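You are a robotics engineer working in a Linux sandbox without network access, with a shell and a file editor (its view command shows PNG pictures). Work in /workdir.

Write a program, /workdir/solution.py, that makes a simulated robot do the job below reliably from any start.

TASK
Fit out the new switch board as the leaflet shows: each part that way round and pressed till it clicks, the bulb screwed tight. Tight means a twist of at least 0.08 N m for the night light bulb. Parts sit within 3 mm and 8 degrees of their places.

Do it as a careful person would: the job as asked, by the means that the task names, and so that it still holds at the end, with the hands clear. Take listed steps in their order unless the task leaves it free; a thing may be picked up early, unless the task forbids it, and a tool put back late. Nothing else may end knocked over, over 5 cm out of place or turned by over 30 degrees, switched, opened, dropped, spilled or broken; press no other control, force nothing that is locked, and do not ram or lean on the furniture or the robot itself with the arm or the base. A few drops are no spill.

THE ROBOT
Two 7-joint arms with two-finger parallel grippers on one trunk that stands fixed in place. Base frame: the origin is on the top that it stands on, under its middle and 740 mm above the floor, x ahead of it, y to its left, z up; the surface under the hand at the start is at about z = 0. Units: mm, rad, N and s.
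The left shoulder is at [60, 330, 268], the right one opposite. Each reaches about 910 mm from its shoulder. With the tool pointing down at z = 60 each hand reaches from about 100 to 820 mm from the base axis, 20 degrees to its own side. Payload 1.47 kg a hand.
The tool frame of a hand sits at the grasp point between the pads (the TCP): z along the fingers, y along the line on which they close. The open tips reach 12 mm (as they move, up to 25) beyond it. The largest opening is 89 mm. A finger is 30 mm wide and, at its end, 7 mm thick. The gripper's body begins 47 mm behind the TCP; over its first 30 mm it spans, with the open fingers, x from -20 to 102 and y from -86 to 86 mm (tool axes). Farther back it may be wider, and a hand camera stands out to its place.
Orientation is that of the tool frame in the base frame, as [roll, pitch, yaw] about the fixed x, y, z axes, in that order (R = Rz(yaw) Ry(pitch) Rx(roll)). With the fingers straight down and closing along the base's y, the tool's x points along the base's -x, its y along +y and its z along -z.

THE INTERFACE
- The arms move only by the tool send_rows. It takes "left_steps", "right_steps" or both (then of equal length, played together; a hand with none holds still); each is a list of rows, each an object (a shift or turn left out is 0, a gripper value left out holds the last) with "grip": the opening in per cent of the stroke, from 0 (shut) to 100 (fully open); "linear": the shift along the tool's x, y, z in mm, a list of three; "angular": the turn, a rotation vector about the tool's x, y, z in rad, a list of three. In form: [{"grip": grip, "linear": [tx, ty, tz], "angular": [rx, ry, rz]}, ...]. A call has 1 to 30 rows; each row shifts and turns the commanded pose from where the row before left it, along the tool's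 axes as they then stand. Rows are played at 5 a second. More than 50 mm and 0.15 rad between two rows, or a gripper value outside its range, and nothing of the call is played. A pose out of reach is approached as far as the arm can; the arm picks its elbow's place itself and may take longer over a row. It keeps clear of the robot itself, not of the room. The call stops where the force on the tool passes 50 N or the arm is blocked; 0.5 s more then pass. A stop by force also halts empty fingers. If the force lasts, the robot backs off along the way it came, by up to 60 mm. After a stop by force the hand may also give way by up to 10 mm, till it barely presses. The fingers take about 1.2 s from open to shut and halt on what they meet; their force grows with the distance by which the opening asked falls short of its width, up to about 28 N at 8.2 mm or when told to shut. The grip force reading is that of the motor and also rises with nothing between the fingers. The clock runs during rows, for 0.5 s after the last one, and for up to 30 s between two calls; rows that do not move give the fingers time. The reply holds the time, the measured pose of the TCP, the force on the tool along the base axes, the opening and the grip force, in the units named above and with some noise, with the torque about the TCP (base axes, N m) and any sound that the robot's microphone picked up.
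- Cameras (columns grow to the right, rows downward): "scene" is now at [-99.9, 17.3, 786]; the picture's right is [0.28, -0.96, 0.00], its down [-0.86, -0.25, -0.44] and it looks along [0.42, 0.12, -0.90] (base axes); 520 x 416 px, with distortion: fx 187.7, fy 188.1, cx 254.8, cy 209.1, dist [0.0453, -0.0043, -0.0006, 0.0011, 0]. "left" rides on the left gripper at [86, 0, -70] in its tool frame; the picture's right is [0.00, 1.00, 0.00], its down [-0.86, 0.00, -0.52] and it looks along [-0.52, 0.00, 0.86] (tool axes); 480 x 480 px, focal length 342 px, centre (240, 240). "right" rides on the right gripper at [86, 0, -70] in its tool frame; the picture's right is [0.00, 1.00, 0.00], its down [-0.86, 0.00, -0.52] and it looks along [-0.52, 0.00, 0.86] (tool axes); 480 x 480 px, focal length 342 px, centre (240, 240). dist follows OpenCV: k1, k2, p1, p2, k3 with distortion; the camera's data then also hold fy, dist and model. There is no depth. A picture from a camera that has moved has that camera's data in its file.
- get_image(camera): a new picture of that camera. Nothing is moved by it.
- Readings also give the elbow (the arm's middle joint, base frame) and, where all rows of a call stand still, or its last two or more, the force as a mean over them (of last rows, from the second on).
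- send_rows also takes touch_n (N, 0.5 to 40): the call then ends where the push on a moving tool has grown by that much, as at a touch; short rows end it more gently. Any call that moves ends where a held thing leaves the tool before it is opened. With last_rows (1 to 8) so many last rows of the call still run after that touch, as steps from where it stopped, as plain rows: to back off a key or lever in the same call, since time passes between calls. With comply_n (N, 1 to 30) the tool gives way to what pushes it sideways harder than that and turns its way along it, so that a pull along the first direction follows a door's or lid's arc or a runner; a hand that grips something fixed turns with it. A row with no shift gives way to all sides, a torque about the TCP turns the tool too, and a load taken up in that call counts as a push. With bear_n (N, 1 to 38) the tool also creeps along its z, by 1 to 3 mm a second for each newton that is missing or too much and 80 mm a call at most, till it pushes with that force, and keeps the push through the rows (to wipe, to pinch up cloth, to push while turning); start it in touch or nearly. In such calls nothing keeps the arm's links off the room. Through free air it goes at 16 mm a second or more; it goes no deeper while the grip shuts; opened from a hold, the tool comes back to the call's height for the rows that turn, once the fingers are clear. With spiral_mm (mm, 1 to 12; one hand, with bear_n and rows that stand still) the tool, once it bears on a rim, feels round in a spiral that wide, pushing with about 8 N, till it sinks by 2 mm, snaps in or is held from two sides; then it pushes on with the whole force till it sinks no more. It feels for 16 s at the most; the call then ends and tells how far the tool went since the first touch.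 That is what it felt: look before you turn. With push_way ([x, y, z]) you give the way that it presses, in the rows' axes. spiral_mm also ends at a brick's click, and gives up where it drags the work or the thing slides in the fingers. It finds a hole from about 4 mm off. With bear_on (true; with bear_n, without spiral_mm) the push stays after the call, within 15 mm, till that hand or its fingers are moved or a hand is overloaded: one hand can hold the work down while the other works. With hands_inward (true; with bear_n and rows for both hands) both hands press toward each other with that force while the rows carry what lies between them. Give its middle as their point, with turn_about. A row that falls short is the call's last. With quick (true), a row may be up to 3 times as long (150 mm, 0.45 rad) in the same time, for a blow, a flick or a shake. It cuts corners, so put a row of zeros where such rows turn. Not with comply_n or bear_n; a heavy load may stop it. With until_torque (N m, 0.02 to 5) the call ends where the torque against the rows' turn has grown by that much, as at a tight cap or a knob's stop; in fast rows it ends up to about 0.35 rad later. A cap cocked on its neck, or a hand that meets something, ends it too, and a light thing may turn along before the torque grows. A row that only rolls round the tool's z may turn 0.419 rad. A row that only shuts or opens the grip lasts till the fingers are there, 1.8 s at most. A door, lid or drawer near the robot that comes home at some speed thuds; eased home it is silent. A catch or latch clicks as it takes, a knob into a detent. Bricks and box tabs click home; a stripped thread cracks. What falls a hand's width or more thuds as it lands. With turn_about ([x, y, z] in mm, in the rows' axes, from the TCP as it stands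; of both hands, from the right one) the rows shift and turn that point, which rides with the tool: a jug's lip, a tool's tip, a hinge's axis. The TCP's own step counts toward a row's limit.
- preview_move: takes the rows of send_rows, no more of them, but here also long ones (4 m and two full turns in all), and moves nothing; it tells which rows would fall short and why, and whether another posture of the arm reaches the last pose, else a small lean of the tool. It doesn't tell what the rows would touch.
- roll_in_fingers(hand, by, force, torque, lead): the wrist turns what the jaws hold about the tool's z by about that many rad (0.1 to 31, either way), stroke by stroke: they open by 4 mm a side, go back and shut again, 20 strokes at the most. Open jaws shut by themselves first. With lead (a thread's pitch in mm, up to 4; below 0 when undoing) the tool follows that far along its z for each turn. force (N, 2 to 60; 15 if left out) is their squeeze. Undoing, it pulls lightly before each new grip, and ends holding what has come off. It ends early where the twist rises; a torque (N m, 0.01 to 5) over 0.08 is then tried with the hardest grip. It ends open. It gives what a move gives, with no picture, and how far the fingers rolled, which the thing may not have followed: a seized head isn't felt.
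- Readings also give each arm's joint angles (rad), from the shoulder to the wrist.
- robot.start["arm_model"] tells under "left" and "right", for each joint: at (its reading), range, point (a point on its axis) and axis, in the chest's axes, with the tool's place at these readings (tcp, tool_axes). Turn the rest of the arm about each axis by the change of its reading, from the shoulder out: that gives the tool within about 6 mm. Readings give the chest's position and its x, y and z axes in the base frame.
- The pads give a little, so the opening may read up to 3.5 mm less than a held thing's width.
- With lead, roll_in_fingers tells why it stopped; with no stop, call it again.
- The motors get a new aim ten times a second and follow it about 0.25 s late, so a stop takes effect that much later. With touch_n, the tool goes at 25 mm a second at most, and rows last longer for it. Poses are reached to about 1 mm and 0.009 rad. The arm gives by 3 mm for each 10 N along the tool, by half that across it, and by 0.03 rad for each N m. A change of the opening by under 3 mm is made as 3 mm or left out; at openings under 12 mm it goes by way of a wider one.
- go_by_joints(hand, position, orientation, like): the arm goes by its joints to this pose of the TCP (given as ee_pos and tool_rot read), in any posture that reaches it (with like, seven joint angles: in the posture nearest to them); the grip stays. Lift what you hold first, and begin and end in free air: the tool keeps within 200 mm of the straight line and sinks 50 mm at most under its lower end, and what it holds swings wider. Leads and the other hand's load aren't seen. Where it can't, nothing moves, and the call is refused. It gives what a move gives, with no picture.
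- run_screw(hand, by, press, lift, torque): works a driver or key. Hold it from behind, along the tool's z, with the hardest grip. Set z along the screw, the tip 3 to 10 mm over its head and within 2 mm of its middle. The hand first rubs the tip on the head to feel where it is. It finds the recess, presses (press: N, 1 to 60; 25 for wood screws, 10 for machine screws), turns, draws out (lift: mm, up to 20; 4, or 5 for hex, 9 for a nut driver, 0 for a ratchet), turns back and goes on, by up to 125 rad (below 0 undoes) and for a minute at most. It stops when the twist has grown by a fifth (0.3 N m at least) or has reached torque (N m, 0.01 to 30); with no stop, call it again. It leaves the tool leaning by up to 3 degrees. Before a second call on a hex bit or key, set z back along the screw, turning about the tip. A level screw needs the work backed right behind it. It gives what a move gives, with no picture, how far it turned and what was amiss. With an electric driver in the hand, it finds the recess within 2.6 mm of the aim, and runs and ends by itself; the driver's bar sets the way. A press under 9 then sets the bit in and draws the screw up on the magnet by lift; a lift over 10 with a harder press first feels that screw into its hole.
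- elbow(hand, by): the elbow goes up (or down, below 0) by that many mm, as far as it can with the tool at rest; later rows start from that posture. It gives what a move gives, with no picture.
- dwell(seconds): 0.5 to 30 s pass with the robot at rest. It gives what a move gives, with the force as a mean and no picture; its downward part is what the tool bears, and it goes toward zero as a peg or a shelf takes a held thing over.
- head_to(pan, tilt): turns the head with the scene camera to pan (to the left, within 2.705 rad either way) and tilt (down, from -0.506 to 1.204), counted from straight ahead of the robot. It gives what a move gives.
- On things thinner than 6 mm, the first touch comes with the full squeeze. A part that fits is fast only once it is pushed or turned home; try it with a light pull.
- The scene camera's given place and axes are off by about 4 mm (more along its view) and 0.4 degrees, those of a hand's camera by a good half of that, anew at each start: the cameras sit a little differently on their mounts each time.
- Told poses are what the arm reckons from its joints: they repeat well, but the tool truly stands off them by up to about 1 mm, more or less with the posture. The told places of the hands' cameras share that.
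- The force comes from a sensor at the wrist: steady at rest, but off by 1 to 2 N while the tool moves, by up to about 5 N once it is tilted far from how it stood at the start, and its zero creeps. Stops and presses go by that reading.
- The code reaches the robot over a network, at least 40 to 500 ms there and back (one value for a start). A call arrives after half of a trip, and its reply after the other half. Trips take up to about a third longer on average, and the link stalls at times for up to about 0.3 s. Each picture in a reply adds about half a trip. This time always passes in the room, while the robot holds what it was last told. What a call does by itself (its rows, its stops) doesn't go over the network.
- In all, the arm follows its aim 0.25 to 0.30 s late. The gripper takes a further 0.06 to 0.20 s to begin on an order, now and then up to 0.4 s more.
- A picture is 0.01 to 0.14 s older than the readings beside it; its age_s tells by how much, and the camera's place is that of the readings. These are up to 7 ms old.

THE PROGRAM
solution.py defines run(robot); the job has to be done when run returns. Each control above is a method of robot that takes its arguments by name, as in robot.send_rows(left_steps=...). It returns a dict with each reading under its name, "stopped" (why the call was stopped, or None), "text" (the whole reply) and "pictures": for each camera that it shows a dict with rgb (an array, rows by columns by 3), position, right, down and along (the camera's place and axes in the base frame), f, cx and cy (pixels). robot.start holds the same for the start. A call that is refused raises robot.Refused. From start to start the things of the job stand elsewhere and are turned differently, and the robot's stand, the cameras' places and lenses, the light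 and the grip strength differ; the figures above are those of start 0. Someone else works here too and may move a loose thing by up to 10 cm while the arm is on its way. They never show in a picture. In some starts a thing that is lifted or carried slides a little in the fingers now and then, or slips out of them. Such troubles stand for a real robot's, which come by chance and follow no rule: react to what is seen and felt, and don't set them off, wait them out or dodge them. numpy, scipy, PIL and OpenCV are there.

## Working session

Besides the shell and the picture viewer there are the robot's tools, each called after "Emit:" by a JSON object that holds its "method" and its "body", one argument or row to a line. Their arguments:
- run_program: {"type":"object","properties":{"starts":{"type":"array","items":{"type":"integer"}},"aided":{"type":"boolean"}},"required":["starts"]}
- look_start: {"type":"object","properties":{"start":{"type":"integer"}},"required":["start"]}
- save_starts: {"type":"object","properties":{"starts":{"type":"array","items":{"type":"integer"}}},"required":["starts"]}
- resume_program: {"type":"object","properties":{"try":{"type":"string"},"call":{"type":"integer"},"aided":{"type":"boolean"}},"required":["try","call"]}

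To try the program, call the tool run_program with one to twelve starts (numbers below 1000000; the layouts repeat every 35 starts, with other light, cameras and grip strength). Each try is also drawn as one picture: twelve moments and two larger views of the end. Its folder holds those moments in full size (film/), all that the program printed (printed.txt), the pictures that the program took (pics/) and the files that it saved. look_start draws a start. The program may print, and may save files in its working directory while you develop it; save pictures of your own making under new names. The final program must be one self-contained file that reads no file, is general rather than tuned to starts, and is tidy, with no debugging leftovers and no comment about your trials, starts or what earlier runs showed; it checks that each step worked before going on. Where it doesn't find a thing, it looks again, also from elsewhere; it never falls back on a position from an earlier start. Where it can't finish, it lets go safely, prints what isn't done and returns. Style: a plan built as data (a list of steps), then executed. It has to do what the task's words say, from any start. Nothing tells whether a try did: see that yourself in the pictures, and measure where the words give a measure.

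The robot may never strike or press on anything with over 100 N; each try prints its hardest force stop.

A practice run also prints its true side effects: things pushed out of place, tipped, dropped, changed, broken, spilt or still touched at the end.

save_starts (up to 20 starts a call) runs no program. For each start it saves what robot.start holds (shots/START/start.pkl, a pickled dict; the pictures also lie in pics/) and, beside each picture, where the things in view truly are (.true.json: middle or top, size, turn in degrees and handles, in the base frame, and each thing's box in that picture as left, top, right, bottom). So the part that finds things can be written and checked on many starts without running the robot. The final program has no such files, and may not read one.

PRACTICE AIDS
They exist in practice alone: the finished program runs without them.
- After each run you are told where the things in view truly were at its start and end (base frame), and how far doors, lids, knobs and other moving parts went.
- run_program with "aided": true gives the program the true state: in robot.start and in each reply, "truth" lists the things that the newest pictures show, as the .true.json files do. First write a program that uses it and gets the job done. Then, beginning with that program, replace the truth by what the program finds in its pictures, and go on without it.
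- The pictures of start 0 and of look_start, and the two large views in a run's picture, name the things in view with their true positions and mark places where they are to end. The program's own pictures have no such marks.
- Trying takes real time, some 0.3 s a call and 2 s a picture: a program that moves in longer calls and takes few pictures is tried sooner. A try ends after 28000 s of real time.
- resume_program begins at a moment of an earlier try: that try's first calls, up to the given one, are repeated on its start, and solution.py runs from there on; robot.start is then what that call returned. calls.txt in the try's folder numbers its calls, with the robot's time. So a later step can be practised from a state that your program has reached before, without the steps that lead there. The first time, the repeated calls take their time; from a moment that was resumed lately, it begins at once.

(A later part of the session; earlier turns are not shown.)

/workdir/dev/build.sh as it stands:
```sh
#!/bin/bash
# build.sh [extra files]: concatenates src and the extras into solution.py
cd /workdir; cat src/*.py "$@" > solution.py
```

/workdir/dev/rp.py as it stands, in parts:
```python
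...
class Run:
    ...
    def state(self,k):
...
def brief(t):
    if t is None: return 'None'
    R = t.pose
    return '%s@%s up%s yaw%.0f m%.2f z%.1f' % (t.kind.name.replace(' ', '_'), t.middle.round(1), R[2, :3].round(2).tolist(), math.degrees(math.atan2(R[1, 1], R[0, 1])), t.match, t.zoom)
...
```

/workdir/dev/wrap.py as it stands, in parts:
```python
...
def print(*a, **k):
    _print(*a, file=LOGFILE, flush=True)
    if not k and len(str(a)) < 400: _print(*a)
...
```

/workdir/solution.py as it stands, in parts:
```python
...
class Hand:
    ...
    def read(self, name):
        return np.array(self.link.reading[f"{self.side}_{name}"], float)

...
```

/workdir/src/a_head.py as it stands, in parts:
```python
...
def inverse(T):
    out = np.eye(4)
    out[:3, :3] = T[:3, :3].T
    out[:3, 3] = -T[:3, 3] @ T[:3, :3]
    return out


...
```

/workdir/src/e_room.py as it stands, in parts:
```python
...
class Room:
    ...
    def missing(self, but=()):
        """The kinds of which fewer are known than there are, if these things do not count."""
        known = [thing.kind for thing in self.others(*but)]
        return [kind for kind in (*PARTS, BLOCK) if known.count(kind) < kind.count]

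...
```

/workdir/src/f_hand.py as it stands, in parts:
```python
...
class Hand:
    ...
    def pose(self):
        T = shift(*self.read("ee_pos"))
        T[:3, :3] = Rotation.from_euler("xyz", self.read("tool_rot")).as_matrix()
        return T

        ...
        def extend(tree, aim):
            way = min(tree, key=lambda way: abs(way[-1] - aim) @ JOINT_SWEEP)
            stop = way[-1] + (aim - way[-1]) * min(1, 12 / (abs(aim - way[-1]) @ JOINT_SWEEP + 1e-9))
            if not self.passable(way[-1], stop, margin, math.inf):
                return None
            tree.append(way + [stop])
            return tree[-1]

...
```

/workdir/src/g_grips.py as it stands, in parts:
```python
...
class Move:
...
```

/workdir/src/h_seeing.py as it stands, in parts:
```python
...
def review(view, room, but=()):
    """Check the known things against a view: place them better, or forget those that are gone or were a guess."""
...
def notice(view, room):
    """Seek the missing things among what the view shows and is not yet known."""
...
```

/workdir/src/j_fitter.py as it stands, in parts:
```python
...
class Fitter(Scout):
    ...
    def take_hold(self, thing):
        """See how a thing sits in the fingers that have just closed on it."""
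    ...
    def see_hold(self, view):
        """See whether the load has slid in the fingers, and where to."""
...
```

```bash
cd /workdir && cat src/j_fitter.py src/k_plan.py
```

```text
# ---------------------------------------------------------------------------- fitting the parts

HARDEST_PRESS = 38.0
BULB_TORQUE, BULB_LEAD = 0.125, 3.0
SNUG = (0.5, 0.2, 0.5, 0, 0.003, 0)         # how far a part may be off in the fingers, along the tool's axes
SLID = (3, 0.2, 3, 0, 0.03, 0)              # the same once it has slid
IN_SEAT = (0.5, 0.5, 2, 0.02, 0.02, 0.01)


class Fitter(Scout):
    """Carries the parts to their seats and makes them fast."""

    def __init__(self, robot):
        super().__init__(robot)
        self.move = None        # the move under way
        self.imprint = None     # how the load looked when it was gripped

    # ------------------------------------------------------------ picking up and putting down

    def confirm(self, thing):
        """From the hand that hovers over a thing, see that it still lies there, and just where."""
        view = self.hand.look()
        spread = (3, 3, 0.3, 0, 0, 0.1) if lies_flat(thing) else TUMBLED
        pose, rating = refit(view, thing, self.room, 6)
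        if rating.shown < 0.3:
            return
        if rating.edges < 0.45 or math.dist(Thing(thing.kind, pose).middle, thing.middle) > 5:
            self.room.lose(thing)
            raise Trouble(f"the {thing.kind.name} is not where it was")
        thing.pose = refine([*self.close_views, view], thing.kind.shape, thing.pose, spread, self.room.others(thing))

    def take_hold(self, thing):
        """See how a thing sits in the fingers that have just closed on it."""
        hand, shape, others, tool = self.hand, thing.kind.shape, self.room.others(thing), self.hand.pose
        meant, seen = inverse(self.move.grip), inverse(tool) @ thing.pose
        middle = carry(meant, shape.middle)
        offset = (carry(seen, shape.middle) - middle) * (1, 0, 1)
        pose = tool @ shift(*offset) @ about(middle, rotation_vector(seen @ self.move.grip) * Y) @ meant
        view = hand.look()
        across = np.outer(np.arange(-2.5, 3, 0.5), unit(np.cross(tool[:3, 1], thing.middle - view.eye)))
        pose = scan([view], shape, [pose], across, 0.5, others)[0][1]
        thing.pose = refine([view], shape, pose, SNUG, others, frame=tool)
        say('took', twist(inverse(tool @ seen) @ thing.pose), rate(view, shape, thing.pose, others))
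        hand.load, hand.hold, self.imprint = thing, inverse(tool) @ thing.pose, imprint(view, thing, others)

    def pick(self, thing, move):
        hand, self.move = self.use(move.hand), move
        hand.travel(move.source.hover)
        hand.set_opening(STROKE)
        self.confirm(thing)
        hand.set_opening(move.source.opening)
        grip = thing.pose @ move.grip
        if not (hand.glide(shift(z=HOVER - 10) @ grip) and hand.glide(grip, touch_n=TOUCH)):
            raise Trouble(f"the fingers met something on their way to the {thing.kind.name}")
        hand.set_opening(0)
        if not move.width - (10 if abs(move.grip[2, 1]) > 0.9 else 3.5) < hand.opening < move.width + 2.5:
            hand.set_opening(move.source.opening)
            raise Trouble(f"the fingers did not close squarely on the {thing.kind.name}")
        self.take_hold(thing)
        if not (hand.rise(15, touch_n=15) and hand.rise(HOVER - 15)):
            raise Trouble(f"the {thing.kind.name} does not come up")
        self.check_load()

    def check_load(self):
        hand = self.hand
        if hand.opening < min(self.move.width - 10, 0.6 * self.move.width):
            thing, hand.load = hand.load, None
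            self.room.lose(thing)
            raise Trouble(f"the {thing.kind.name} has slipped out of the fingers")

    def let_go(self, end):
        hand = self.hand
        hand.set_opening(end.opening)
        hand.load = None
        hand.rise(HOVER)

    def put_down(self, end):
        """Set the load down at one end of the move."""
        hand = self.hand
        hand.travel(end.hover)
        self.check_load()
        hand.glide(shift(z=-1) @ end.pose @ inverse(hand.hold), touch_n=4)
        self.let_go(end)

    def set_aside(self, thing):
        """Lay a thing on a free spot, the right way up if it will stand so; tells whether that could be done."""
        room, kind = self.room, thing.kind
        spots = room.spots()
        space = np.minimum(room.space(spots), room.inset(spots) - 30) - kind.shape.radius
        cost = crowding(space - 15, 80) + np.linalg.norm(spots - thing.middle, axis=1) / 600
        cost += np.min([hand.awkwardness(spots) + hand.awkwardness(room.board.middle) for hand in self.hands], 0)
        for _ in range(3):
            spot = spots[cost.argmin()]
            cost[np.linalg.norm(spots - spot, axis=1) < 150] = math.inf
            for rest in ([] if kind in (FUSE, BULB) else [UPRIGHT]) + [kind.rests[0], ON_SIDE, ON_END]:
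                goals = [lying(kind, rest, spot, yaw) for yaw in np.radians(np.arange(0, 360, 60))]
                move = plan_move(room, self.hands, thing, goals)
                if move:
                    self.pick(thing, move)
                    self.put_down(move.target)
                    return True
        return False

    def fetch(self, kind, seat):
        """Pick up a part with a grip that will do for its seat, first moving it or its neighbours if need be."""
        room = self.room
        for _ in range(5):
            seated = Thing(kind, room.board.pose @ seat)
            thing = self.find(kind)
            in_the_way = [other for other in room.loose() if other is not thing and separation(other, seated) < 8]
            move = None if in_the_way else plan_move(room, self.hands, thing, twins(kind, seated.pose))
            if move:
                self.pick(thing, move)
                return thing
            if in_the_way or not self.set_aside(thing):
                others = in_the_way or [other for other in room.loose() if other is not thing]
                nearest = min(others, key=lambda other: separation(other, thing), default=None)
                nearest = nearest and self.inspect(nearest)
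                if nearest and not self.set_aside(nearest):
                    break
        raise Trouble(f"there is no room to grip the {kind.name}")

    # ------------------------------------------------------------ setting in

    def see_hold(self, view):
        """See whether the load has slid in the fingers, and where to."""
        def agreement(pose):
            distance, angle = gap(pose @ shift(*self.imprint.middle), thing.pose @ shift(*self.imprint.middle))
            return np.divide(*edges_found(view, self.imprint, pose)) - 0.003 * distance - 0.3 * angle

        hand, thing = self.hand, self.hand.load
        tool = hand.pose
        poses = [about(thing.middle, tool[:3, 1] * angle) @ thing.pose for angle in np.radians(np.arange(-24, 25, 4))]
        found = scan([view], self.imprint, poses, disc(18, 1.5, tool[:3, 0], tool[:3, 2]), 1.5)
        slid = max((refine([view], self.imprint, pose, SLID, frame=tool) for _, pose in found), key=agreement)
        say('agree %.2f %.2f' % (agreement(thing.pose), agreement(slid)), twist(inverse(thing.pose) @ slid), len(self.imprint.edge))
        if agreement(slid) > agreement(thing.pose) + 0.08:
            thing.pose, hand.hold = slid, inverse(tool) @ slid

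    def stands_out(self, view, thing):
        """By how much a part that was set in is seen to stand out of its seat; None if it is not seen there."""
        shape, others = thing.kind.shape, self.room.others(thing)
        lifts = np.vstack([disc(1, 1) + Z * z for z in np.arange(-1, thing.kind.entry + 1)])
        pose = refine([view], shape, scan([view], shape, [thing.pose], lifts, 1, others)[0][1], IN_SEAT, others)
        rating = rate(view, shape, pose, others)
        say('stands', rating, twist(inverse(thing.pose) @ pose))
        return pose[2, 3] - thing.pose[2, 3] if rating.match > 0.35 else None

    def see_seat(self, view, seat):
        """Measure where the board is, most exactly at this seat."""
        pose, rating = refit(view, self.room.board, self.room, 5, (2, 2, 1.5, 0.003, 0.003, 0.006))
        if rating.edges > 0.4:
            self.room.set_board(levelled(pose, seat[:3, 3] + 15 * Z))

    def has_entered(self, seat):
        """Whether the load, as it was last seen to sit in the fingers, stands straight and well down in its seat."""
        thing = self.hand.load
        off = inverse(self.room.board.pose @ seat) @ thing.pose
        say('entered', twist(off))
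        return off[2, 3] < thing.kind.entry - 2.5 and off[2, 2] > 0.98

    def line_up(self, seat, height, within):
        """Bring the load to a height over its seat."""
        hand = self.hand
        goal = shift(z=height) @ self.room.board.pose @ seat
        for lift in (0, 0.6, 0, 0.6):
            if not hand.glide(shift(z=lift) @ goal @ inverse(hand.hold), touch_n=TOUCH):
                self.check_load()
                raise Trouble(f"the {hand.load.kind.name} met something over its seat")
            if math.dist(hand.load.pose[:2, 3], goal[:2, 3]) < within:
                break

    def push_in(self, seat):
        """From over its seat, push the load in as far as the grip allows; tells whether it has gone in."""
        hand, kind, clicks = self.hand, self.hand.load.kind, self.link.clicks
        for height in (kind.entry + 8, kind.entry + 2.5):
            self.check_load()
            view = hand.look()
            self.see_hold(view)
            self.see_seat(view, seat)
            self.line_up(seat, height, 0.25 * (height - kind.entry))
        for _ in range(2):
            hand.bear(min(8, kind.push), comply_n=3)
        if not self.has_entered(seat):
            hand.bear(min(12, 2 * kind.push), spiral_mm=3)
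        for force in (16, 24, 30):
            if force <= kind.push and self.link.clicks == clicks and self.has_entered(seat):
                hand.bear(force, comply_n=3)
        if self.link.clicks == clicks:
            self.check_load()
            self.see_hold(hand.look())
        return self.link.clicks > clicks or self.has_entered(seat)

    def set_in(self, kind, seat):
        """Fetch a part, push it into its seat, and let go."""
        thing = self.fetch(kind, seat)
        hand, room, move = self.hand, self.room, self.move
        seat = min(twins(kind, seat), key=lambda twin: gap(room.board.pose @ twin, move.target.pose)[1])
        hand.travel(move.target.hover)
        for _ in range(2):
            if self.push_in(seat):
                self.let_go(move.target)
                thing.seat, thing.pose = seat, room.board.pose @ seat
                return thing
            hand.rise(30)
        raise Trouble(f"the {kind.name} does not go into its seat")

    def reach_down(self, point, lines, opening):
        """Hover, fingers down and closing along one of the lines, over a point; gives the tool's pose there."""
        options = []
        for hand, line in itertools.product(self.hands, lines):
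            tool = axes(line, -Z, point)
            cost, posture = hand.reach([shift(z=HOVER) @ tool, tool], opening)
            if np.isfinite(cost):
                cost += crowding(self.room.gaps(carry_balls(tool, hand_balls(opening)[-20:])).min() - 5, 30)
                options.append((cost + 3 * (hand is not self.hand) + 0.2 * abs(posture[6]), hand, tool, posture))
        if not options:
            raise Trouble("no hand can reach the part from above")
        _, hand, tool, posture = cheapest(options)
        self.use(hand).travel(posture)
        return tool

    def hover_over(self, thing, point, lines, opening):
        """Hover over a point of a part that stands in its seat; gives the tool's pose at the point."""
        lines = [thing.pose[:3, :3] @ line for line in lines]
        tool = self.reach_down(carry(thing.pose, point), lines, STROKE)
        self.hand.set_opening(STROKE)
        view = self.hand.look()
        self.see_seat(view, thing.seat)
        if self.stands_out(view, thing) is None:
            self.room.lose(thing)
            raise Trouble(f"the {thing.kind.name} does not stand in its seat")
        self.hand.set_opening(opening)
        tool[:3, 3] = carry(thing.pose, point)
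        return tool

    def press(self, thing):
        """Press on a part with the finger tips till it clicks; gives how far it still stands out of its seat."""
        point, line, opening = thing.kind.press
        tool = self.hover_over(thing, point + Z * tip_reach(opening), (line, -line), opening)
        hand, clicks = self.hand, self.link.clicks
        hand.glide(shift(z=thing.kind.entry + 8) @ tool)
        hand.glide(tool, touch_n=TOUCH)
        for force in (15, 24, 32, HARDEST_PRESS, HARDEST_PRESS):
            if self.link.clicks == clicks:
                hand.bear(force, comply_n=3)
        height = hand.pose[2, 3] - tool[2, 3]
        hand.rise(HOVER)
        return height

    def fit(self, kind, place):
        """Set a part in its seat and press it till it clicks."""
        clicks = self.link.clicks
        thing = self.set_in(kind, shift(*place))
        if self.link.clicks == clicks and abs(self.press(thing)) > (2.0 if self.link.clicks == clicks else 3.5):
            thing.seat = None
            raise Trouble(f"the {kind.name} did not click home")

    def screw_in(self, kind, place, depth):
        """Stand the bulb in its holder and turn it, down by the depth of its thread, till it is tight."""
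        thing = self.set_in(kind, shift(*place) @ shift(z=depth))
        lines = [heading(angle) for angle in np.radians(np.arange(0, 360, 45))]
        tool = self.hover_over(thing, 50 * Z, lines, 38)
        hand = self.hand
        if hand.glide(tool, touch_n=TOUCH):
            for _ in range(3):
                reply = hand.act("roll_in_fingers", hand=hand.side, by=12.0, torque=BULB_TORQUE, lead=BULB_LEAD)
                hand.aim = hand.pose
                if "torque asked for" in reply["text"]:
                    thing.seat = shift(*place)
                    hand.set_opening(38)
                    hand.rise(HOVER)
                    return
        thing.seat = None
        raise Trouble(f"the {kind.name} does not come tight")

    # ------------------------------------------------------------ ending

    def check(self):
        """See from above that every part sits in its seat."""
        room = self.room
        view = self.look_at(room.board.middle, BOARD_LOOK)
        self.see_seat(view, UPRIGHT)
        for thing in room.things:
            if thing.seat is not None:
                self.stands_out(view, thing)

    def back_off(self):
        """After a trouble: lift the hand clear and put back what it holds."""
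        hand = self.hand
        self.bad_places.append(hand.pose[:3, 3])
        if hand.pose[2, 3] < 110:
            hand.rise(HOVER)
        if hand.load:
            self.check_load()
            self.put_down(self.move.source)
            self.bad_places.append(self.move.source.pose[:3, 3])


def separation(a, b):
    """How near a's edges come to b, or to the way down to it."""
    points = carry(inverse(b.pose) @ a.pose, a.kind.shape.edge)
    return min(b.kind.shape.distance(points - b.pose[2, :3] * height).min() for height in (0, 25, 50))


# ---------------------------------------------------------------------------- the plan

ATTEMPTS = 7


@dataclass
class Step:
    what: str
    action: object
    arguments: tuple = ()


# The leaflet's steps in its order; the places are those of the parts' own origins, in the board's frame.
FITTING = [
    Step("fit the circuit breaker", Fitter.fit, (BREAKER, (-88, BACK_ROW, POCKET_FLOOR))),
    Step("fit the left fuse carrier", Fitter.fit, (FUSE, (-33, BACK_ROW, 36))),
    Step("fit the right fuse carrier", Fitter.fit, (FUSE, (14, BACK_ROW, 36))),
    Step("fit the left switch module", Fitter.fit, (SWITCH, (-85, FRONT_ROW, POCKET_FLOOR))),
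    Step("fit the right switch module", Fitter.fit, (SWITCH, (-43, FRONT_ROW, POCKET_FLOOR))),
    Step("fit the socket module", Fitter.fit, (SOCKET, (12, FRONT_ROW, POCKET_FLOOR))),
    Step("fit the fan speed module", Fitter.fit, (FAN, (78, FRONT_ROW, POCKET_FLOOR))),
    Step("fit the face frame", Fitter.fit, (FRAME, (0, FRONT_ROW, 22))),
    Step("fit the fan speed knob", Fitter.fit, (KNOB, (78, FRONT_ROW, 41))),
    Step("screw in the night light bulb", Fitter.screw_in, (BULB, (78, BACK_ROW, 26), 9.0)),
]
PLAN = [
    Step("find the board and the leaflet", Fitter.get_bearings),
    Step("find the parts", Fitter.survey),
    *FITTING,
    Step("check the board", Fitter.check),
]


def carry_out(fitter, step):
    """Attempt a step until it works; tells whether it did."""
    for _ in range(ATTEMPTS):
        try:
            step.action(fitter, *step.arguments)
            return True
        except Trouble as trouble:
            print(f"{step.what}: {trouble}")
        try:
            fitter.back_off()
        except Trouble as trouble:
            print(f"backing off: {trouble}")
    return False


def run(robot):
    fitter = Fitter(robot)
    for number, step in enumerate(PLAN):
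        if not carry_out(fitter, step):
            print("Not done:", "; ".join(step.what for step in PLAN[number:]))
            return
    print("The switch board is fitted out.")
```

```bash
cd /workdir && cat dev/rp.py dev/t22.py dev/lib.py dev/short.sh; ls runs/013_start0 | head -20
```

```text
from lib import *
from PIL import Image
KINDS={k.name:k for k in PARTS+(BOARD,BLOCK,LEAFLET)}
class Fake:
    class Refused(Exception): pass
    def __init__(self,st): self.start=st
class Run:
    def __init__(self,n):
        n=str(n).split('.'); self.dir=glob.glob(f'/workdir/runs/{int(n[0]):03d}_'+('start'+n[1] if len(n)>1 else '*'))[0]; self.s=int(self.dir.split('start')[1].split('_')[0])
        self.log=pickle.load(open(self.dir+'/log.pkl','rb'))
        self.files=sorted([f for f in glob.glob(self.dir+'/pics/*.png') if '/000_' not in f],key=lambda f:int(os.path.basename(f).split('_')[0]))
        self.st=pickle.load(open(self.dir+'/start.pkl','rb')) if os.path.exists(self.dir+'/start.pkl') else start(self.s%35)
    def state(self,k):
        e=self.log[k-1]; f=Fitter(Fake(self.st)); f.link.reading=e['reading']; room=f.room; room.unknown=e['unknown']
        room.things=[Thing(KINDS[n],p,z,m,s) for n,p,z,m,s in e['things']]
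        if room.things: room.board=room.things[0]; room.fixtures.append(Thing(WALL.kind,room.board.pose))
        for h in f.hands:
            d=e['hands'][h.side]; h.mounts=list(d['mounts']); h.bench_colour=d['bench']; h.hold=d['hold']; h.parking=d['parking']; h.load=None if d['load'] is None else room.things[d['load']]; h.aim=h.pose
        f.hand=next((h for h in f.hands if h.side==e['camera']),f.hand)
        pic=dict(e['picture'],rgb=np.array(Image.open(self.files[k-1]).convert('RGB')))
        f.link.picture=lambda c:pic
        f.truth=e['truth']
        return f,(f.scene_view() if e['camera']=='scene' else f.hand.look())
def brief(t):
    if t is None: return 'None'
    R = t.pose
    return '%s@%s up%s yaw%.0f m%.2f z%.1f' % (t.kind.name.replace(' ', '_'), t.middle.round(1), R[2, :3].round(2).tolist(), math.degrees(math.atan2(R[1, 1], R[0, 1])), t.match, t.zoom)
if __name__=='__main__':
    # rp.py run[:pic,pic..] ... [-o overlay]
    ims=[]
    for a in sys.argv[1:]:
        if a[0]=='-': continue
        n,ks=a.split(':'); r=Run(n)
        for k in map(int,ks.split(',')):
            f,v=r.state(k); ims.append(overlay(v,f.room.things if '-o' in sys.argv else [],1.25,label=f'{n}:{k}'))
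    cols=3 if len(ims)>4 else 2
    while len(ims)%cols: ims.append(ims[0]*0)
    ims=[cv2.resize(i,(600,600)) for i in ims]
    Image.fromarray(np.vstack([np.hstack(ims[i:i+cols]) for i in range(0,len(ims),cols)])).save('/workdir/v/a.png')
from rp import *
for n in sys.argv[1:]:
    r=Run(n); prev=None
    for k,e in enumerate(r.log):
        h=e['hands'].get(e['camera']); 
        if not h or h['load'] is None: prev=None; continue
        prev=0 if prev is None else prev+1
        if prev>1: continue
        f,v=r.state(k+1); th=f.hand.load; say=lambda *a:out.extend(a)
        t=min([t for t in e['truth'] if th.kind.name in t['name']],key=lambda t:math.dist(t['centre'],th.middle))
        if prev==0:
            out=[]; f.move=Move(0,f.hand,inverse(f.hand.hold),0,0,0); f.take_hold(th); I,H=f.imprint,f.hand.hold; e0=(th.middle-t['centre']).round(1); out=['%.2f'%out[2].edges]
        else:
            f.imprint=I; f.hand.hold=H; th.pose=f.hand.pose@H; f.see_hold(v); print(n,k+1,th.kind.name[:4],e0,*out,(th.middle-t['centre']).round(1),t['tilt'])
import glob, glob as _g, pickle, json, time, os, sys
for _f in sorted(_g.glob('/workdir/src/*.py')):
    exec(compile(open(_f).read(), _f, 'exec'))
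sys.path.insert(0,'/workdir/dev')
from util import load, save, tile, plane, rect
np.set_printoptions(precision=2, suppress=True, linewidth=170)
def overlay(view, things, sc=2, crop=None, size=None, gamma=1.0, label=None, dots=True):
    im=cv2.resize(view.rgb,None,fx=sc,fy=sc,interpolation=cv2.INTER_CUBIC)
    if gamma!=1: im=(255*(im/255.)**gamma).astype(np.uint8)
    for t in things:
        P,a,w=edge_samples(view,t.kind.shape,t.pose,[o for o in things if o is not t])
        if dots:
          for u in (view.pixels(P)+.5)*sc-.5:
            if abs(u).max()<1e4: cv2.circle(im,tuple((u*16).astype(int)),12,(0,255,0),-1,cv2.LINE_AA,4)
        if crop is None:
            u=(view.pixels(t.middle)*sc)
            if abs(u).max()<1e4: cv2.putText(im,t.kind.name[:6]+t.kind.name[-2:]+' %.2f'%t.match,tuple(u.astype(int)+[10,-15]),0,.45,(255,255,0),1)
    if crop is not None:
        c=(view.pixels(crop)+.5)*sc
        im=cv2.getRectSubPix(im,(size,size),tuple(map(float,np.round(c)+.5)))
    if label:
        for k,l in enumerate(str(label).split('\n')): cv2.putText(im,l,(3,14+15*k),0,.45,(255,255,0),1)
    return im
def mkview(d, corr=np.zeros(6)):
    v=View(d,told_camera(d)@nudge(corr))
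    if 'dist' not in d:
        tool=told_camera(d)@inverse(CAMERA)
        v.screens=[Thing(fingers(88.8),tool)]
    G=v.ground_map(0); bench=v.free&(np.hypot(G[...,0]-330,G[...,1])<520)&~v.cover(v.screens,3)
    v.sort_colours(bench,np.median(v.log[bench] if bench.sum()>1000 else v.log.reshape(-1,3),0))
    return v
def yaw_of(T): return math.degrees(math.atan2(T[1,0],T[0,0]))
STARTS=[s for s in range(35) if s!=23]
def start(s): return pickle.load(open(f'/workdir/shots/{s}/start.pkl','rb'))
def truth(s): return json.load(open(f'/workdir/shots/{s}/pics/000_scene.true.json'))['things']

say=print
def twist(T): return '%s %sdeg' % (T[:3, 3].round(1), np.degrees(rotation_vector(T)).round(1))
#!/bin/bash
sed -E "s/np.float64\(([-0-9]*\.[0-9]{0,2})[0-9e-]*\)/\1/g; s/'stopped': None, //; s/array//g; s/'time_s': //; s/, 'stopped in row[^}]*//; s/the force on the tool changed[^\"]*/touch/; s/ +/ /g" "$@"
calls.txt
film
film.png
log.pkl
pics
printed.txt
solution.py
start.pkl
```

```bash
cd /workdir/dev && cat > t22.py <<'E'
from rp import *
import lib
for n in sys.argv[1:]:
    r=Run(n); prev=None
    for k,e in enumerate(r.log):
        h=e['hands'].get(e['camera']); 
        if not h or h['load'] is None: prev=None; continue
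        prev=0 if prev is None else prev+1
        if prev>1: continue
        f,v=r.state(k+1); th=f.hand.load; lib.say=lambda *a:out.extend(a)
        t=min([t for t in e['truth'] if th.kind.name in t['name']],key=lambda t:math.dist(t['centre'],th.middle))
        if prev==0:
            out=[]; f.move=Move(0,f.hand,inverse(f.hand.hold),0,0,0); f.take_hold(th); I,H=f.imprint,f.hand.hold; e0=(th.middle-t['centre']).round(1); out=['%.2f'%out[2].edges]
        else:
            f.imprint=I; f.hand.hold=H; th.pose=f.hand.pose@H; f.see_hold(v); print(n,k+1,th.kind.name[:4],e0,*out,(th.middle-t['centre']).round(1),t['tilt'])
E
python3 t22.py 13.0 13.1 13.3 13.5 2>&1 | ./short.sh | tail -60
```

```text
13.0 15 circ [-0.9 0.3 -0.7] 0.64 agree 0.40 0.74 [ 1.3 -0. -4.9] [-0. -2.8 0. ]deg 513 [ 0.9 0.6 -0.2] 2
13.0 23 fuse [ 0.7 -0. -2.2] 0.65 agree 0.62 0.63 [-0.2 0.1 -0.2] [ 0. -0.1 -0. ]deg 439 [-1.6 -1.4 -1.4] 0
13.0 32 fuse [ 0.3 -0.3 -1.8] 0.64 agree 0.63 0.66 [-0.2 0.1 -0.1] [ 0. -0.2 0. ]deg 435 [-1.7 -1.5 -0.9] 0
13.0 88 fuse [ 2. 1.9 -0. ] 0.72 agree 0.38 0.61 [-0.4 0. -1. ] [-0. 1. 0.]deg 477 [ 0.6 0.8 -1.2] 10
13.0 98 fuse [ 0.9 0.9 -1.3] 0.83 agree 0.64 0.64 [ 0.4 0.1 -0. ] [ 0. -0.3 0. ]deg 458 [ 0.7 0.7 -0.5] 1
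13.1 14 circ [ 0.2 0.1 -0.2] 0.75 agree 0.57 0.58 [-0.1 0. 0.1] [-0. 0.3 -0. ]deg 547 [ 0.8 0.9 -0.3] 0
13.1 20 fuse [ 0.7 0.9 -1.2] 0.64 agree 0.61 0.62 [ 0.3 0.1 -0. ] [-0. -0.4 0. ]deg 445 [ 1.3 0.4 -1.3] 1
13.1 25 fuse [ 0.1 0.3 -0.5] 0.79 agree 0.74 0.74 [-0.1 0. -0.2] [-0. 0.2 0. ]deg 443 [ 0.6 1. -0.1] 0
13.1 30 swit [ 0.6 -0.1 -0.4] 0.73 agree 0.53 0.58 [0.5 0. 0.2] [-0. 1. 0.]deg 400 [-0. -0. -0.4] 0
13.1 35 swit [ 0. 1. -0.4] 0.79 agree 0.67 0.68 [-0. -0. -0.5] [-0. 0.1 0. ]deg 471 [ 1.1 0.7 -0.6] 0
13.1 40 sock [ 0.4 0.4 -0.4] 0.78 agree 0.73 0.73 [-0.1 -0. -0.1] [ 0. 0.2 -0. ]deg 578 [-0.2 0.3 -1. ] 0
13.1 45 fan [ 0.2 -0.1 -1.1] 0.71 agree 0.65 0.65 [-0.3 0. 0.1] [ 0. 0.1 -0. ]deg 650 [ 0.2 -0.4 -1.2] 0
13.1 85 fan [-0. -0. -1.1] 0.66 agree 0.62 0.62 [-0.2 -0.1 -0.2] [ 0.1 -0.1 0. ]deg 257 [ 0.7 0.6 -0.4] 0
13.1 96 nigh [ 0.1 0.9 -0.3] 0.76 agree 0.45 0.42 [-1.1 0.1 0. ] [-0. -0.8 0. ]deg 547 [ 0.1 0.6 -0.3] 0
13.3 17 circ [-1.1 0.4 -1. ] 0.69 agree 0.80 0.81 [ 0.1 -0. 0. ] [-0. -0.2 -0. ]deg 732 [ 0.8 0. -0.7] 0
13.3 24 fuse [ 0.1 -0.5 -1.4] 0.81 agree 0.36 0.73 [-3.3 -0.3 -4.2] [ 0. -2.2 0. ]deg 301 [-1.1 -1.7 -1.7] 2
13.3 30 fuse [-1. -0.7 -0.5] 0.83 agree 0.70 0.72 [ 1.3 -0.1 -0.1] [ 0. -0.3 -0. ]deg 454 [ 0.1 -0.6 -0.4] 0
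13.3 123 swit [-1.6 0.9 -0.8] 0.75 agree 0.78 0.79 [ 0. -0. 0.1] [-0. 0.1 -0. ]deg 396 [ 0.5 0.1 -1.2] 1
13.3 129 swit [-0. -0.8 -0.4] 0.78 agree 0.67 0.68 [-0.1 0. 0. ] [0. 0.5 0. ]deg 402 [-0.7 0.3 -1.6] 0
13.3 134 sock [-0.2 -0.1 -0.7] 0.79 agree 0.66 0.65 [-0.1 0. -0.1] [-0. -0.1 -0. ]deg 607 [ 0.1 -0. -0.5] 0
13.3 139 fan [-0.2 0.4 -1.3] 0.80 agree 0.66 0.59 [-1.5 -0.1 0.6] [-0. 0.7 0. ]deg 627 [ 0.3 0.8 -0.9] 0
13.3 196 fan [-1.5 0. -0.6] 0.86 agree 0.88 0.88 [-0.1 0.1 -0. ] [0.1 0.1 0. ]deg 199 [-1.9 0.7 0.5] 0
13.3 202 nigh [ 0.1 -2.1 -1.1] 0.87 agree 0.47 0.48 [-0.3 -0. -0.3] [ 0. 0.4 -0. ]deg 235 [-0.7 -0.6 1. ] 0
13.5 14 circ [-0.2 -0. -0.5] 0.68 agree 0.84 0.84 [ 0.1 -0. -0.1] [-0. -0.3 -0. ]deg 708 [0.6 0.5 0.1] 0
13.5 20 fuse [ 0.1 -0.7 -0.2] 0.78 agree 0.62 0.63 [-0.3 -0. -0.2] [-0. -0.7 -0. ]deg 527 [-0.6 0. -0.6] 0
13.5 25 fuse [ 0.1 0. -0.7] 0.87 agree 0.78 0.78 [ 0. -0. 0.1] [ 0. -0.1 -0. ]deg 529 [0.3 0.1 0.1] 0
13.5 32 swit [ 0.5 0.1 -0.6] 0.84 agree 0.75 0.76 [ 0.1 -0. -0.4] [-0. -0.2 0. ]deg 532 [ 0.8 0.2 -0.4] 0
13.5 37 swit [ 1. -0.2 -0.4] 0.76 agree 0.64 0.61 [ 0.5 -0.1 0.3] [-0. -0.3 0. ]deg 483 [ 1. 0.7 -1.2] 0
13.5 43 sock [ 0.2 0. -0.6] 0.88 agree 0.75 0.75 [ 0.1 0. -0. ] [ 0. -0.2 -0. ]deg 616 [-0.2 0.3 -1.3] 0
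13.5 48 fan [ 0. 0.2 -1.1] 0.84 agree 0.73 0.73 [-0.1 -0. 0. ] [0. 0.2 0. ]deg 697 [ 0.2 0.3 -1. ] 0
13.5 107 fan [ 0.8 -0.3 -0.6] 0.86 agree 0.74 0.75 [ 0. -0. 0.] [-0. 0. -0.]deg 250 [-0.4 0.6 -0.6] 0
13.5 113 nigh [ 0.7 -0.1 -0.6] 0.80 agree 0.47 0.42 [ 2.6 -0. 2.5] [ 0. -1.6 -0. ]deg 245 [0.6 0.7 0.5] 0
```

```bash
cd /workdir/dev && cat > t23.py <<'E'
from rp import *
import lib
for a in sys.argv[1:]:
    n,ks=a.split(':'); r=Run(n)
    for k in map(int,ks.split(',')):
        f,v=r.state(k); t0=time.time(); before=list(f.room.things)
        review(v,f.room); notice(v,f.room)
        print(n,k,'%.0fs'%(time.time()-t0),[x.name for x in f.room.missing()])
        for t in f.room.things:
            if t not in before: print('   +',brief(t))
        for t in before:
            if t not in f.room.things: print('   -',brief(t))
E
grep -n "pic50 \|pic51 \|pic108 \|pic109 " ../runs/013_start5/log.txt ../runs/013_start0/log.txt | head; python3 t23.py 13.5:50,51 13.0:108,109,110 12:29,30
```

```text
13.5 50 0s []
13.5 51 2s []
   + face_frame@[139.8 -89.3   7.5] up[0.0, 0.0, 1.0] yaw135 m0.63 z1.3
   + fan_speed_knob@[ 230.3 -103.6    8.5] up[0.0, 0.0, 1.0] yaw173 m0.95 z1.6
   - circuit_breaker@[182.9 -61.2  17. ] up[1.0, 0.0, 0.0] yaw45 m0.34 z1.4
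13.0 108 0s ['fuse carrier']
13.0 109 1s ['fuse carrier']
   + switch_module@[577.6 625.6  17.1] up[0.0, 0.0, 1.0] yaw30 m0.51 z1.9
   - switch_module@[577.6 625.9  12. ] up[1.0, 0.0, 0.0] yaw-150 m0.48 z1.8
13.0 110 0s ['fuse carrier', 'switch module']
12 29 0s ['fuse carrier']
   - fuse_carrier@[388.6 156.9  41.3] up[0.0, 0.0, 1.0] yaw-45 m0.67 z1.8
12 30 0s ['fuse carrier']grep: ../runs/013_start5/log.txt: No such file or directory
grep: ../runs/013_start0/log.txt: No such file or directory
```

```bash
cd /workdir && dev/build.sh dev/wrap.py && python3 -m pyflakes solution.py 2>&1 | head; python3 -c "import ast;ast.parse(open('solution.py').read())"; cat truth.txt | head -30
```

```text
python3.13: No module named pyflakes
== 0 [334.5, 509.9, 359.7] [389.2, 43.6, 285.2] [0.279, 1.117] [0.1, 0.1, 268.0]
   small circuit breaker  [405, 500, 17] [34, 56, 47] 24 90 
   fuse carrier           [796, 228, 10] [20, 48, 34] 7 90 
   fuse carrier           [603, 409, 10] [20, 48, 34] 157 90 
   switch module          [433, 589, 12] [24, 40, 34] 84 90 
   switch module          [775, 397, 12] [24, 40, 34] 176 90 
   socket module          [316, 396, 15] [46, 40, 30] 49 0 
   fan speed module       [205, 65, 21] [46, 40, 41] -40 0 
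   face frame             [59, -123, 8] [226, 56, 15] -142 0 
   fan speed knob         [274, 20, 9] [26, 26, 17] 156 0 
   night light bulb       [574, 459, 12] [24, 24, 56] 66 92 
   switch board leaflet   [519, -115, 133] [420, 193, 265] -130 0 
   parts block            [686, 225, 12] [170, 80, 24] -160 0 
== 1 [386.7, 520.4, 331.9] [463.0, 5.3, 340.4] [0.124, 1.028] [-0.2, -0.1, 267.9]
   small circuit breaker  [712, 334, 17] [34, 56, 47] -154 90 
   fuse carrier           [493, 363, 10] [20, 48, 34] -162 90 
   fuse carrier           [608, 348, 10] [20, 48, 34] -41 90 
   switch module          [416, 466, 12] [24, 40, 34] -155 90 
   switch module          [363, 385, 12] [24, 40, 34] 120 90 
   socket module          [400, 18, 15] [46, 40, 30] -176 0 
   fan speed module       [176, 204, 21] [46, 40, 41] -85 0 
   face frame             [246, -147, 8] [226, 56, 15] 165 0 
   fan speed knob         [134, 113, 9] [26, 26, 17] -105 0 
   night light bulb       [556, 316, 12] [24, 24, 56] -124 92 
   switch board leaflet   [638, 1, 133] [420, 193, 265] -143 0 
   parts block            [592, 418, 12] [170, 80, 24] -134 0 
== 2 [413.7, 462.2, 284.2] [491.5, 27.0, 290.2] [0.15, 1.087] [-0.0, -0.0, 268.0]
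   small circuit breaker  [518, 144, 17] [34, 56, 47] -107 90 
   fuse carrier           [479, 470, 10] [20, 48, 34] -61 90 
   fuse carrier           [654, 261, 10] [20, 48, 34] 58 90 
```

Emit:
{"method": "run_program", "body": {
  "starts": [1,0,5,4],
  "aided": true
}}

```text
start 1: the program ran to its end; ended at 636 s after 398 calls; force stops 0; side effects: none; picture: runs/014_start1/film.png
truly, at the start (base frame, mm): small circuit breaker middle [712.0, 334.0, 17.0], turned -154.0 degrees; fuse carrier middle [493.0, 363.0, 10.0], turned -162.0 degrees; fuse carrier middle [608.0, 348.0, 10.0], turned -41.0 degrees; switch module middle [416.0, 466.0, 12.0], turned -155.0 degrees; switch module middle [363.0, 385.0, 12.0], turned 120.0 degrees; socket module middle [400.0, 18.0, 15.0], turned -176.0 degrees; fan speed module middle [176.0, 204.0, 21.0], turned -85.0 degrees; face frame middle [246.0, -147.0, 8.0], turned 165.0 degrees; fan speed knob middle [134.0, 113.0, 9.0], turned -105.0 degrees; night light bulb middle [556.0, 316.0, 12.0], turned -124.0 degrees; switch board leaflet middle [638.0, 1.0, 133.0], turned -143.0 degrees; parts block middle [592.0, 418.0, 12.0], turned -134.0 degrees
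truly, at the end (base frame, mm): small circuit breaker middle [462.0, 228.0, 34.0], turned -135.0 degrees; fuse carrier middle [390.0, 156.0, 41.0], turned -135.0 degrees; fuse carrier middle [423.0, 189.0, 41.0], turned -135.0 degrees; switch module middle [373.0, 253.0, 27.0], turned -135.0 degrees; switch module middle [403.0, 283.0, 27.0], turned -135.0 degrees; socket module middle [334.0, 214.0, 26.0], turned -135.0 degrees; fan speed module middle [288.0, 168.0, 31.0], turned -135.0 degrees; face frame middle [343.0, 223.0, 30.0], turned -135.0 degrees; fan speed knob middle [288.0, 168.0, 49.0], turned -134.0 degrees; night light bulb middle [344.0, 111.0, 54.0], turned 69.0 degrees; switch board leaflet middle [638.0, 1.0, 133.0], turned -143.0 degrees; parts block middle [592.0, 418.0, 12.0], turned -134.0 degrees
The switch board is fitted out.

start 0: the program ran to its end; ended at 643 s after 438 calls; force stops 0; side effects: none; picture: runs/014_start0/film.png
truly, at the start (base frame, mm): small circuit breaker middle [405.0, 500.0, 17.0], turned 24.0 degrees; fuse carrier middle [796.0, 228.0, 10.0], turned 7.0 degrees; fuse carrier middle [603.0, 409.0, 10.0], turned 157.0 degrees; switch module middle [433.0, 589.0, 12.0], turned 84.0 degrees; switch module middle [775.0, 397.0, 12.0], turned 176.0 degrees; socket module middle [316.0, 396.0, 15.0], turned 49.0 degrees; fan speed module middle [205.0, 65.0, 21.0], turned -40.0 degrees; face frame middle [59.0, -123.0, 8.0], turned -142.0 degrees; fan speed knob middle [274.0, 20.0, 9.0], turned 156.0 degrees; night light bulb middle [574.0, 459.0, 12.0], turned 66.0 degrees; switch board leaflet middle [519.0, -115.0, 133.0], turned -130.0 degrees; parts block middle [686.0,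 225.0, 12.0], turned -160.0 degrees
truly, at the end (base frame, mm): small circuit breaker middle [462.0, 228.0, 34.0], turned -135.0 degrees; fuse carrier middle [423.0, 189.0, 41.0], turned 45.0 degrees; fuse carrier middle [390.0, 156.0, 41.0], turned -135.0 degrees; switch module middle [373.0, 253.0, 27.0], turned -135.0 degrees; switch module middle [403.0, 283.0, 27.0], turned -135.0 degrees; socket module middle [334.0, 214.0, 25.0], turned -135.0 degrees; fan speed module middle [288.0, 168.0, 31.0], turned -135.0 degrees; face frame middle [343.0, 223.0, 30.0], turned -135.0 degrees; fan speed knob middle [288.0, 168.0, 49.0], turned -138.0 degrees; night light bulb middle [344.0, 111.0, 54.0], turned 15.0 degrees; switch board leaflet middle [519.0, -115.0, 133.0], turned -130.0 degrees; parts block middle [686.0, 225.0, 12.0], turned -160.0 degrees
The switch board is fitted out.

start 5: the program ran to its end; ended at 763 s after 620 calls; force stops 0; side effects: none; picture: runs/014_start5/film.png
truly, at the start (base frame, mm): small circuit breaker middle [533.0, 474.0, 17.0], turned -111.0 degrees; fuse carrier middle [238.0, 292.0, 10.0], turned 93.0 degrees; fuse carrier middle [571.0, 234.0, 10.0], turned -21.0 degrees; switch module middle [391.0, 342.0, 12.0], turned 133.0 degrees; switch module middle [632.0, 492.0, 12.0], turned -174.0 degrees; socket module middle [479.0, 167.0, 15.0], turned 105.0 degrees; fan speed module middle [159.0, 73.0, 21.0], turned 77.0 degrees; face frame middle [157.0, -72.0, 8.0], turned -135.0 degrees; fan speed knob middle [230.0, -104.0, 9.0], turned 82.0 degrees; night light bulb middle [334.0, 405.0, 12.0], turned 91.0 degrees; switch board leaflet middle [508.0, -71.0, 133.0], turned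 -129.0 degrees; parts block middle [552.0, 325.0, 12.0], turned -135.0 degrees
truly, at the end (base frame, mm): small circuit breaker middle [391.0, 228.0, 34.0], turned -135.0 degrees; fuse carrier middle [319.0, 156.0, 41.0], turned 45.0 degrees; fuse carrier middle [353.0, 189.0, 41.0], turned 45.0 degrees; switch module middle [303.0, 253.0, 27.0], turned -135.0 degrees; switch module middle [332.0, 283.0, 27.0], turned -135.0 degrees; socket module middle [480.0, 167.0, 15.0], turned 105.0 degrees; fan speed module middle [217.0, 168.0, 31.0], turned -135.0 degrees; face frame middle [272.0, 223.0, 30.0], turned -135.0 degrees; fan speed knob middle [217.0, 168.0, 49.0], turned -135.0 degrees; night light bulb middle [274.0, 111.0, 54.0], turned 11.0 degrees; switch board leaflet middle [508.0, -71.0, 133.0], turned -129.0 degrees; parts block middle [552.0, 325.0, 12.0], turned -135.0 degrees
find the board and the leaflet: the board is not where it seemed to be
fit the socket module: the left arm finds no way
fit the socket module: the left arm finds no way
fit the socket module: the left arm finds no way
fit the socket module: the left arm finds no way
FAILED fit the socket module
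The switch board is fitted out.

start 4: the program ran to its end; ended at 729 s after 451 calls; force stops 0; side effects: none; picture: runs/014_start4/film.png
truly, at the start (base frame, mm): small circuit breaker middle [256.0, 314.0, 17.0], turned -116.0 degrees; fuse carrier middle [477.0, 192.0, 27.0], turned 30.0 degrees; fuse carrier middle [528.0, 166.0, 10.0], turned -57.0 degrees; switch module middle [543.0, 557.0, 12.0], turned -21.0 degrees; switch module middle [581.0, 496.0, 12.0], turned -93.0 degrees; socket module middle [359.0, -171.0, 15.0], turned 50.0 degrees; fan speed module middle [176.0, 156.0, 21.0], turned -89.0 degrees; face frame middle [164.0, -44.0, 8.0], turned -105.0 degrees; fan speed knob middle [80.0, 168.0, 9.0], turned -14.0 degrees; night light bulb middle [737.0, 305.0, 12.0], turned 88.0 degrees; switch board leaflet middle [622.0, -1.0, 133.0], turned -148.0 degrees; parts block middle [622.0, 325.0, 12.0], turned -135.0 degrees
truly, at the end (base frame, mm): small circuit breaker middle [462.0, 228.0, 34.0], turned -135.0 degrees; fuse carrier middle [390.0, 156.0, 42.0], turned -135.0 degrees; fuse carrier middle [423.0, 189.0, 41.0], turned 45.0 degrees; switch module middle [373.0, 253.0, 27.0], turned -135.0 degrees; switch module middle [403.0, 283.0, 27.0], turned -135.0 degrees; socket module middle [334.0, 214.0, 25.0], turned 45.0 degrees; fan speed module middle [288.0, 168.0, 31.0], turned -135.0 degrees; face frame middle [343.0, 223.0, 30.0], turned -135.0 degrees; fan speed knob middle [288.0, 168.0, 49.0], turned -136.0 degrees; night light bulb middle [344.0, 111.0, 54.0], turned -89.0 degrees; switch board leaflet middle [622.0, -1.0, 133.0], turned -148.0 degrees; parts block middle [622.0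, 325.0, 12.0], turned -135.0 degrees
fit the fan speed module: the fan speed module is not where it was
The switch board is fitted out.
```

```bash
cd /workdir; grep -n "=====" runs/014_start5/log.txt; awk '/===== fit the socket/{p=1} p{print; n++} n>45{exit}' runs/014_start5/log.txt | dev/short.sh | cut -c1-220; grep -c REFUSED runs/014*/log.txt
```

```text
1:===== find the board and the leaflet
45:===== find the parts
79:===== fit the circuit breaker
130:===== fit the left fuse carrier
176:===== fit the right fuse carrier
254:===== fit the left switch module
309:===== fit the right switch module
362:===== fit the socket module
704:===== fit the fan speed module
755:===== fit the face frame
801:===== fit the fan speed knob
863:===== screw in the night light bulb
924:===== check the board
===== fit the socket module
 >inspect socket_module@[478.8 166.9 15. ] up[0.0, 0.0, 1.0] yaw-165 m0.78 z1.2
 >look_at [478.8 166.9 15. ]
 #182 t295 l go_b [447.9 172.3 112.4] F [ 0.3 -0.2 0.2] w 54.1 
 #183 t297 l go_b [478.8 157.5 113.2] F [-0.1 -0.1 0. ] w 54.1 
 #184 t298 l send 1 {'grip': 100} [479.5 157.9 113.2] F [-0.2 -0.1 -0.1] w 88.7 
 #185 pic44 left cpu0
 identify 436 socket_module@[479.1 166.8 15. ] up[0.0, 0.0, 1.0] yaw-165 m0.88 z1.9 348 socket_module@[479.1 167. 15. ] up[-0.0, 0.0, -1.0] yaw-165 m0.80 z1.9
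 <inspect socket_module@[479.1 166.8 15. ] up[0.0, 0.0, 1.0] yaw-165 m0.88 z1.9 
 <plan_move Move left cost3.5 w40 open54/54 lean0/0 
 >pick socket_module@[479.1 166.8 15. ] up[0.0, 0.0, 1.0] yaw-165 m0.88 z1.9
 #186 t303 l go_b [479.1 166.6 102.7] F [-0.1 0. -0.1] w 88.7 cpu3
 #187 pic45 left cpu0
 refit socket module e0.92 c0.77 s1.00
 <confirm socket_module@[479.1 166.8 15.1] up[0.0, 0.0, 1.0] yaw-165 m0.88 z1.9
 #188 t304 l send 1 {'grip': 61} [479.1 166.5 102.8] F [-0.1 -0.1 0. ] w 54.1 
 #189 t305 l send 1 [479.5 166.5 93.3] F [ 0. -0.1 -0.1] w 54.1 
 #190 t308 l send 2 {'touch_n': 6.0} [479. 166.5 41.4] F [ 0. -0.1 0.1] w 54.1 
 #191 t310 l send 1 {'grip': 0} [478.8 166.8 41.8] F [ 0. -0.3 0.1] w 40.0 
 #192 pic46 left cpu0
 took [ 0.8 0.3 -0.2] [-0.1 -0.1 0.1]deg Rating(score=246.08, edges=0.83, colours=0.25, shown=1.0)
 #193 t311 l send 1 {'touch_n': 15} [479.7 166.7 56.3] F [-0.3 -0.1 -0.5] w 40.0 
 #194 t312 l send 2 [478.8 166.6 103.5] F [-0.2 0. -0.4] w 40.0 
 REFUSED it found no way there; n [0.42, 0.12, -0.05, 2.29, 0.01, 0.73, 2.2] [1.42, -0.75, -0.97, 3.16, 0.6, -0.66, 2.51]
 #195 t315 l go_b [479.7 149. 197.4] F [ 0.4 -0.2 0. ] w 40.0 
 REFUSED it found no way there; n [0.93, -0.32, -0.52, 2.73, 0.31, 0.04, 2.35] [1.42, -0.75, -0.97, 3.16, 0.6, -0.66, 2.51]
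 #196 t316 l go_b [450.7 168.4 202.7] F [ 0.5 -0.2 -0.1] w 40.0 
 REFUSED it found no way there; n [1.18, -0.54, -0.75, 2.94, 0.46, -0.32, 2.42] [1.42, -0.75, -0.97, 3.16, 0.6, -0.66, 2.51]
 #197 t317 l go_b [428. 180.4 188.8] F [0.7 0.1 0. ] w 40.0 
 REFUSED it found no way there; n [1.3, -0.64, -0.85, 3.05, 0.55, -0.48, 2.46] [1.42, -0.75, -0.97, 3.16, 0.6, -0.66, 2.51]
 #198 t318 l go_b [413.4 186.7 178.4] F [ 0.5 -0.2 0.1] w 40.0 
 REFUSED it found no way there; n [1.36, -0.7, -0.91, 3.1, 0.6, -0.57, 2.46] [1.42, -0.75, -0.97, 3.16, 0.6, -0.66, 2.51]
 #199 t319 l go_b [405.7 189.6 171.8] F [ 0.6 0. -0.1] w 40.0 
 REFUSED it found no way there; n [1.38, -0.72, -0.94, 3.13, 0.59, -0.6, 2.49] [1.42, -0.75, -0.97, 3.16, 0.6, -0.66, 2.51]
 REFUSED it found no way there; n [1.38, -0.72, -0.94, 3.13, 0.59, -0.6, 2.49] [1.4, -0.73, -0.95, 3.14, 0.59, -0.63, 2.5]
 REFUSED it found no way there; n [1.38, -0.72, -0.94, 3.13, 0.59, -0.6, 2.49] [1.4, -0.74, -0.96, 3.15, 0.59, -0.64, 2.51]
 REFUSED it found no way there; n [1.38, -0.72, -0.94, 3.13, 0.59, -0.6, 2.49] [1.39, -0.73, -0.95, 3.14, 0.59, -0.62, 2.5]
 #200 t320 l go_b [404.8 189.1 170.7] F [0.5 0.1 0. ] w 40.0 
 REFUSED it found no way there; n [1.39, -0.71, -0.94, 3.13, 0.58, -0.61, 2.49] [1.42, -0.75, -0.97, 3.16, 0.6, -0.66, 2.51]
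 REFUSED it found no way there; n [1.39, -0.71, -0.94, 3.13, 0.58, -0.61, 2.49] [1.4, -0.73, -0.96, 3.14, 0.59, -0.63, 2.5]
 REFUSED it found no way there; n [1.39, -0.71, -0.94, 3.13, 0.58, -0.61, 2.49] [1.41, -0.74, -0.96, 3.15, 0.59, -0.64, 2.51]
 REFUSED it found no way there; n [1.39, -0.71, -0.94, 3.13, 0.58, -0.61, 2.49] [1.4, -0.72, -0.95, 3.14, 0.59, -0.62, 2.5]
 #201 t321 l go_b [404. 189. 170.7] F [ 0.5 -0.1 -0.2] w 40.0 
 REFUSED it found no way there; n [1.39, -0.71, -0.94, 3.13, 0.59, -0.61, 2.5] [1.42, -0.75, -0.97, 3.16, 0.6, -0.66, 2.51]
 REFUSED it found no way there; n [1.39, -0.71, -0.94, 3.13, 0.59, -0.61, 2.5] [1.4, -0.73, -0.96, 3.15, 0.59, -0.63, 2.5]
 REFUSED it found no way there; n [1.39, -0.71, -0.94, 3.13, 0.59, -0.61, 2.5] [1.41, -0.74, -0.96, 3.15, 0.59, -0.64, 2.51]
runs/014_start0/log.txt:83
runs/014_start1/log.txt:51
runs/014_start4/log.txt:58
runs/014_start5/log.txt:194
```

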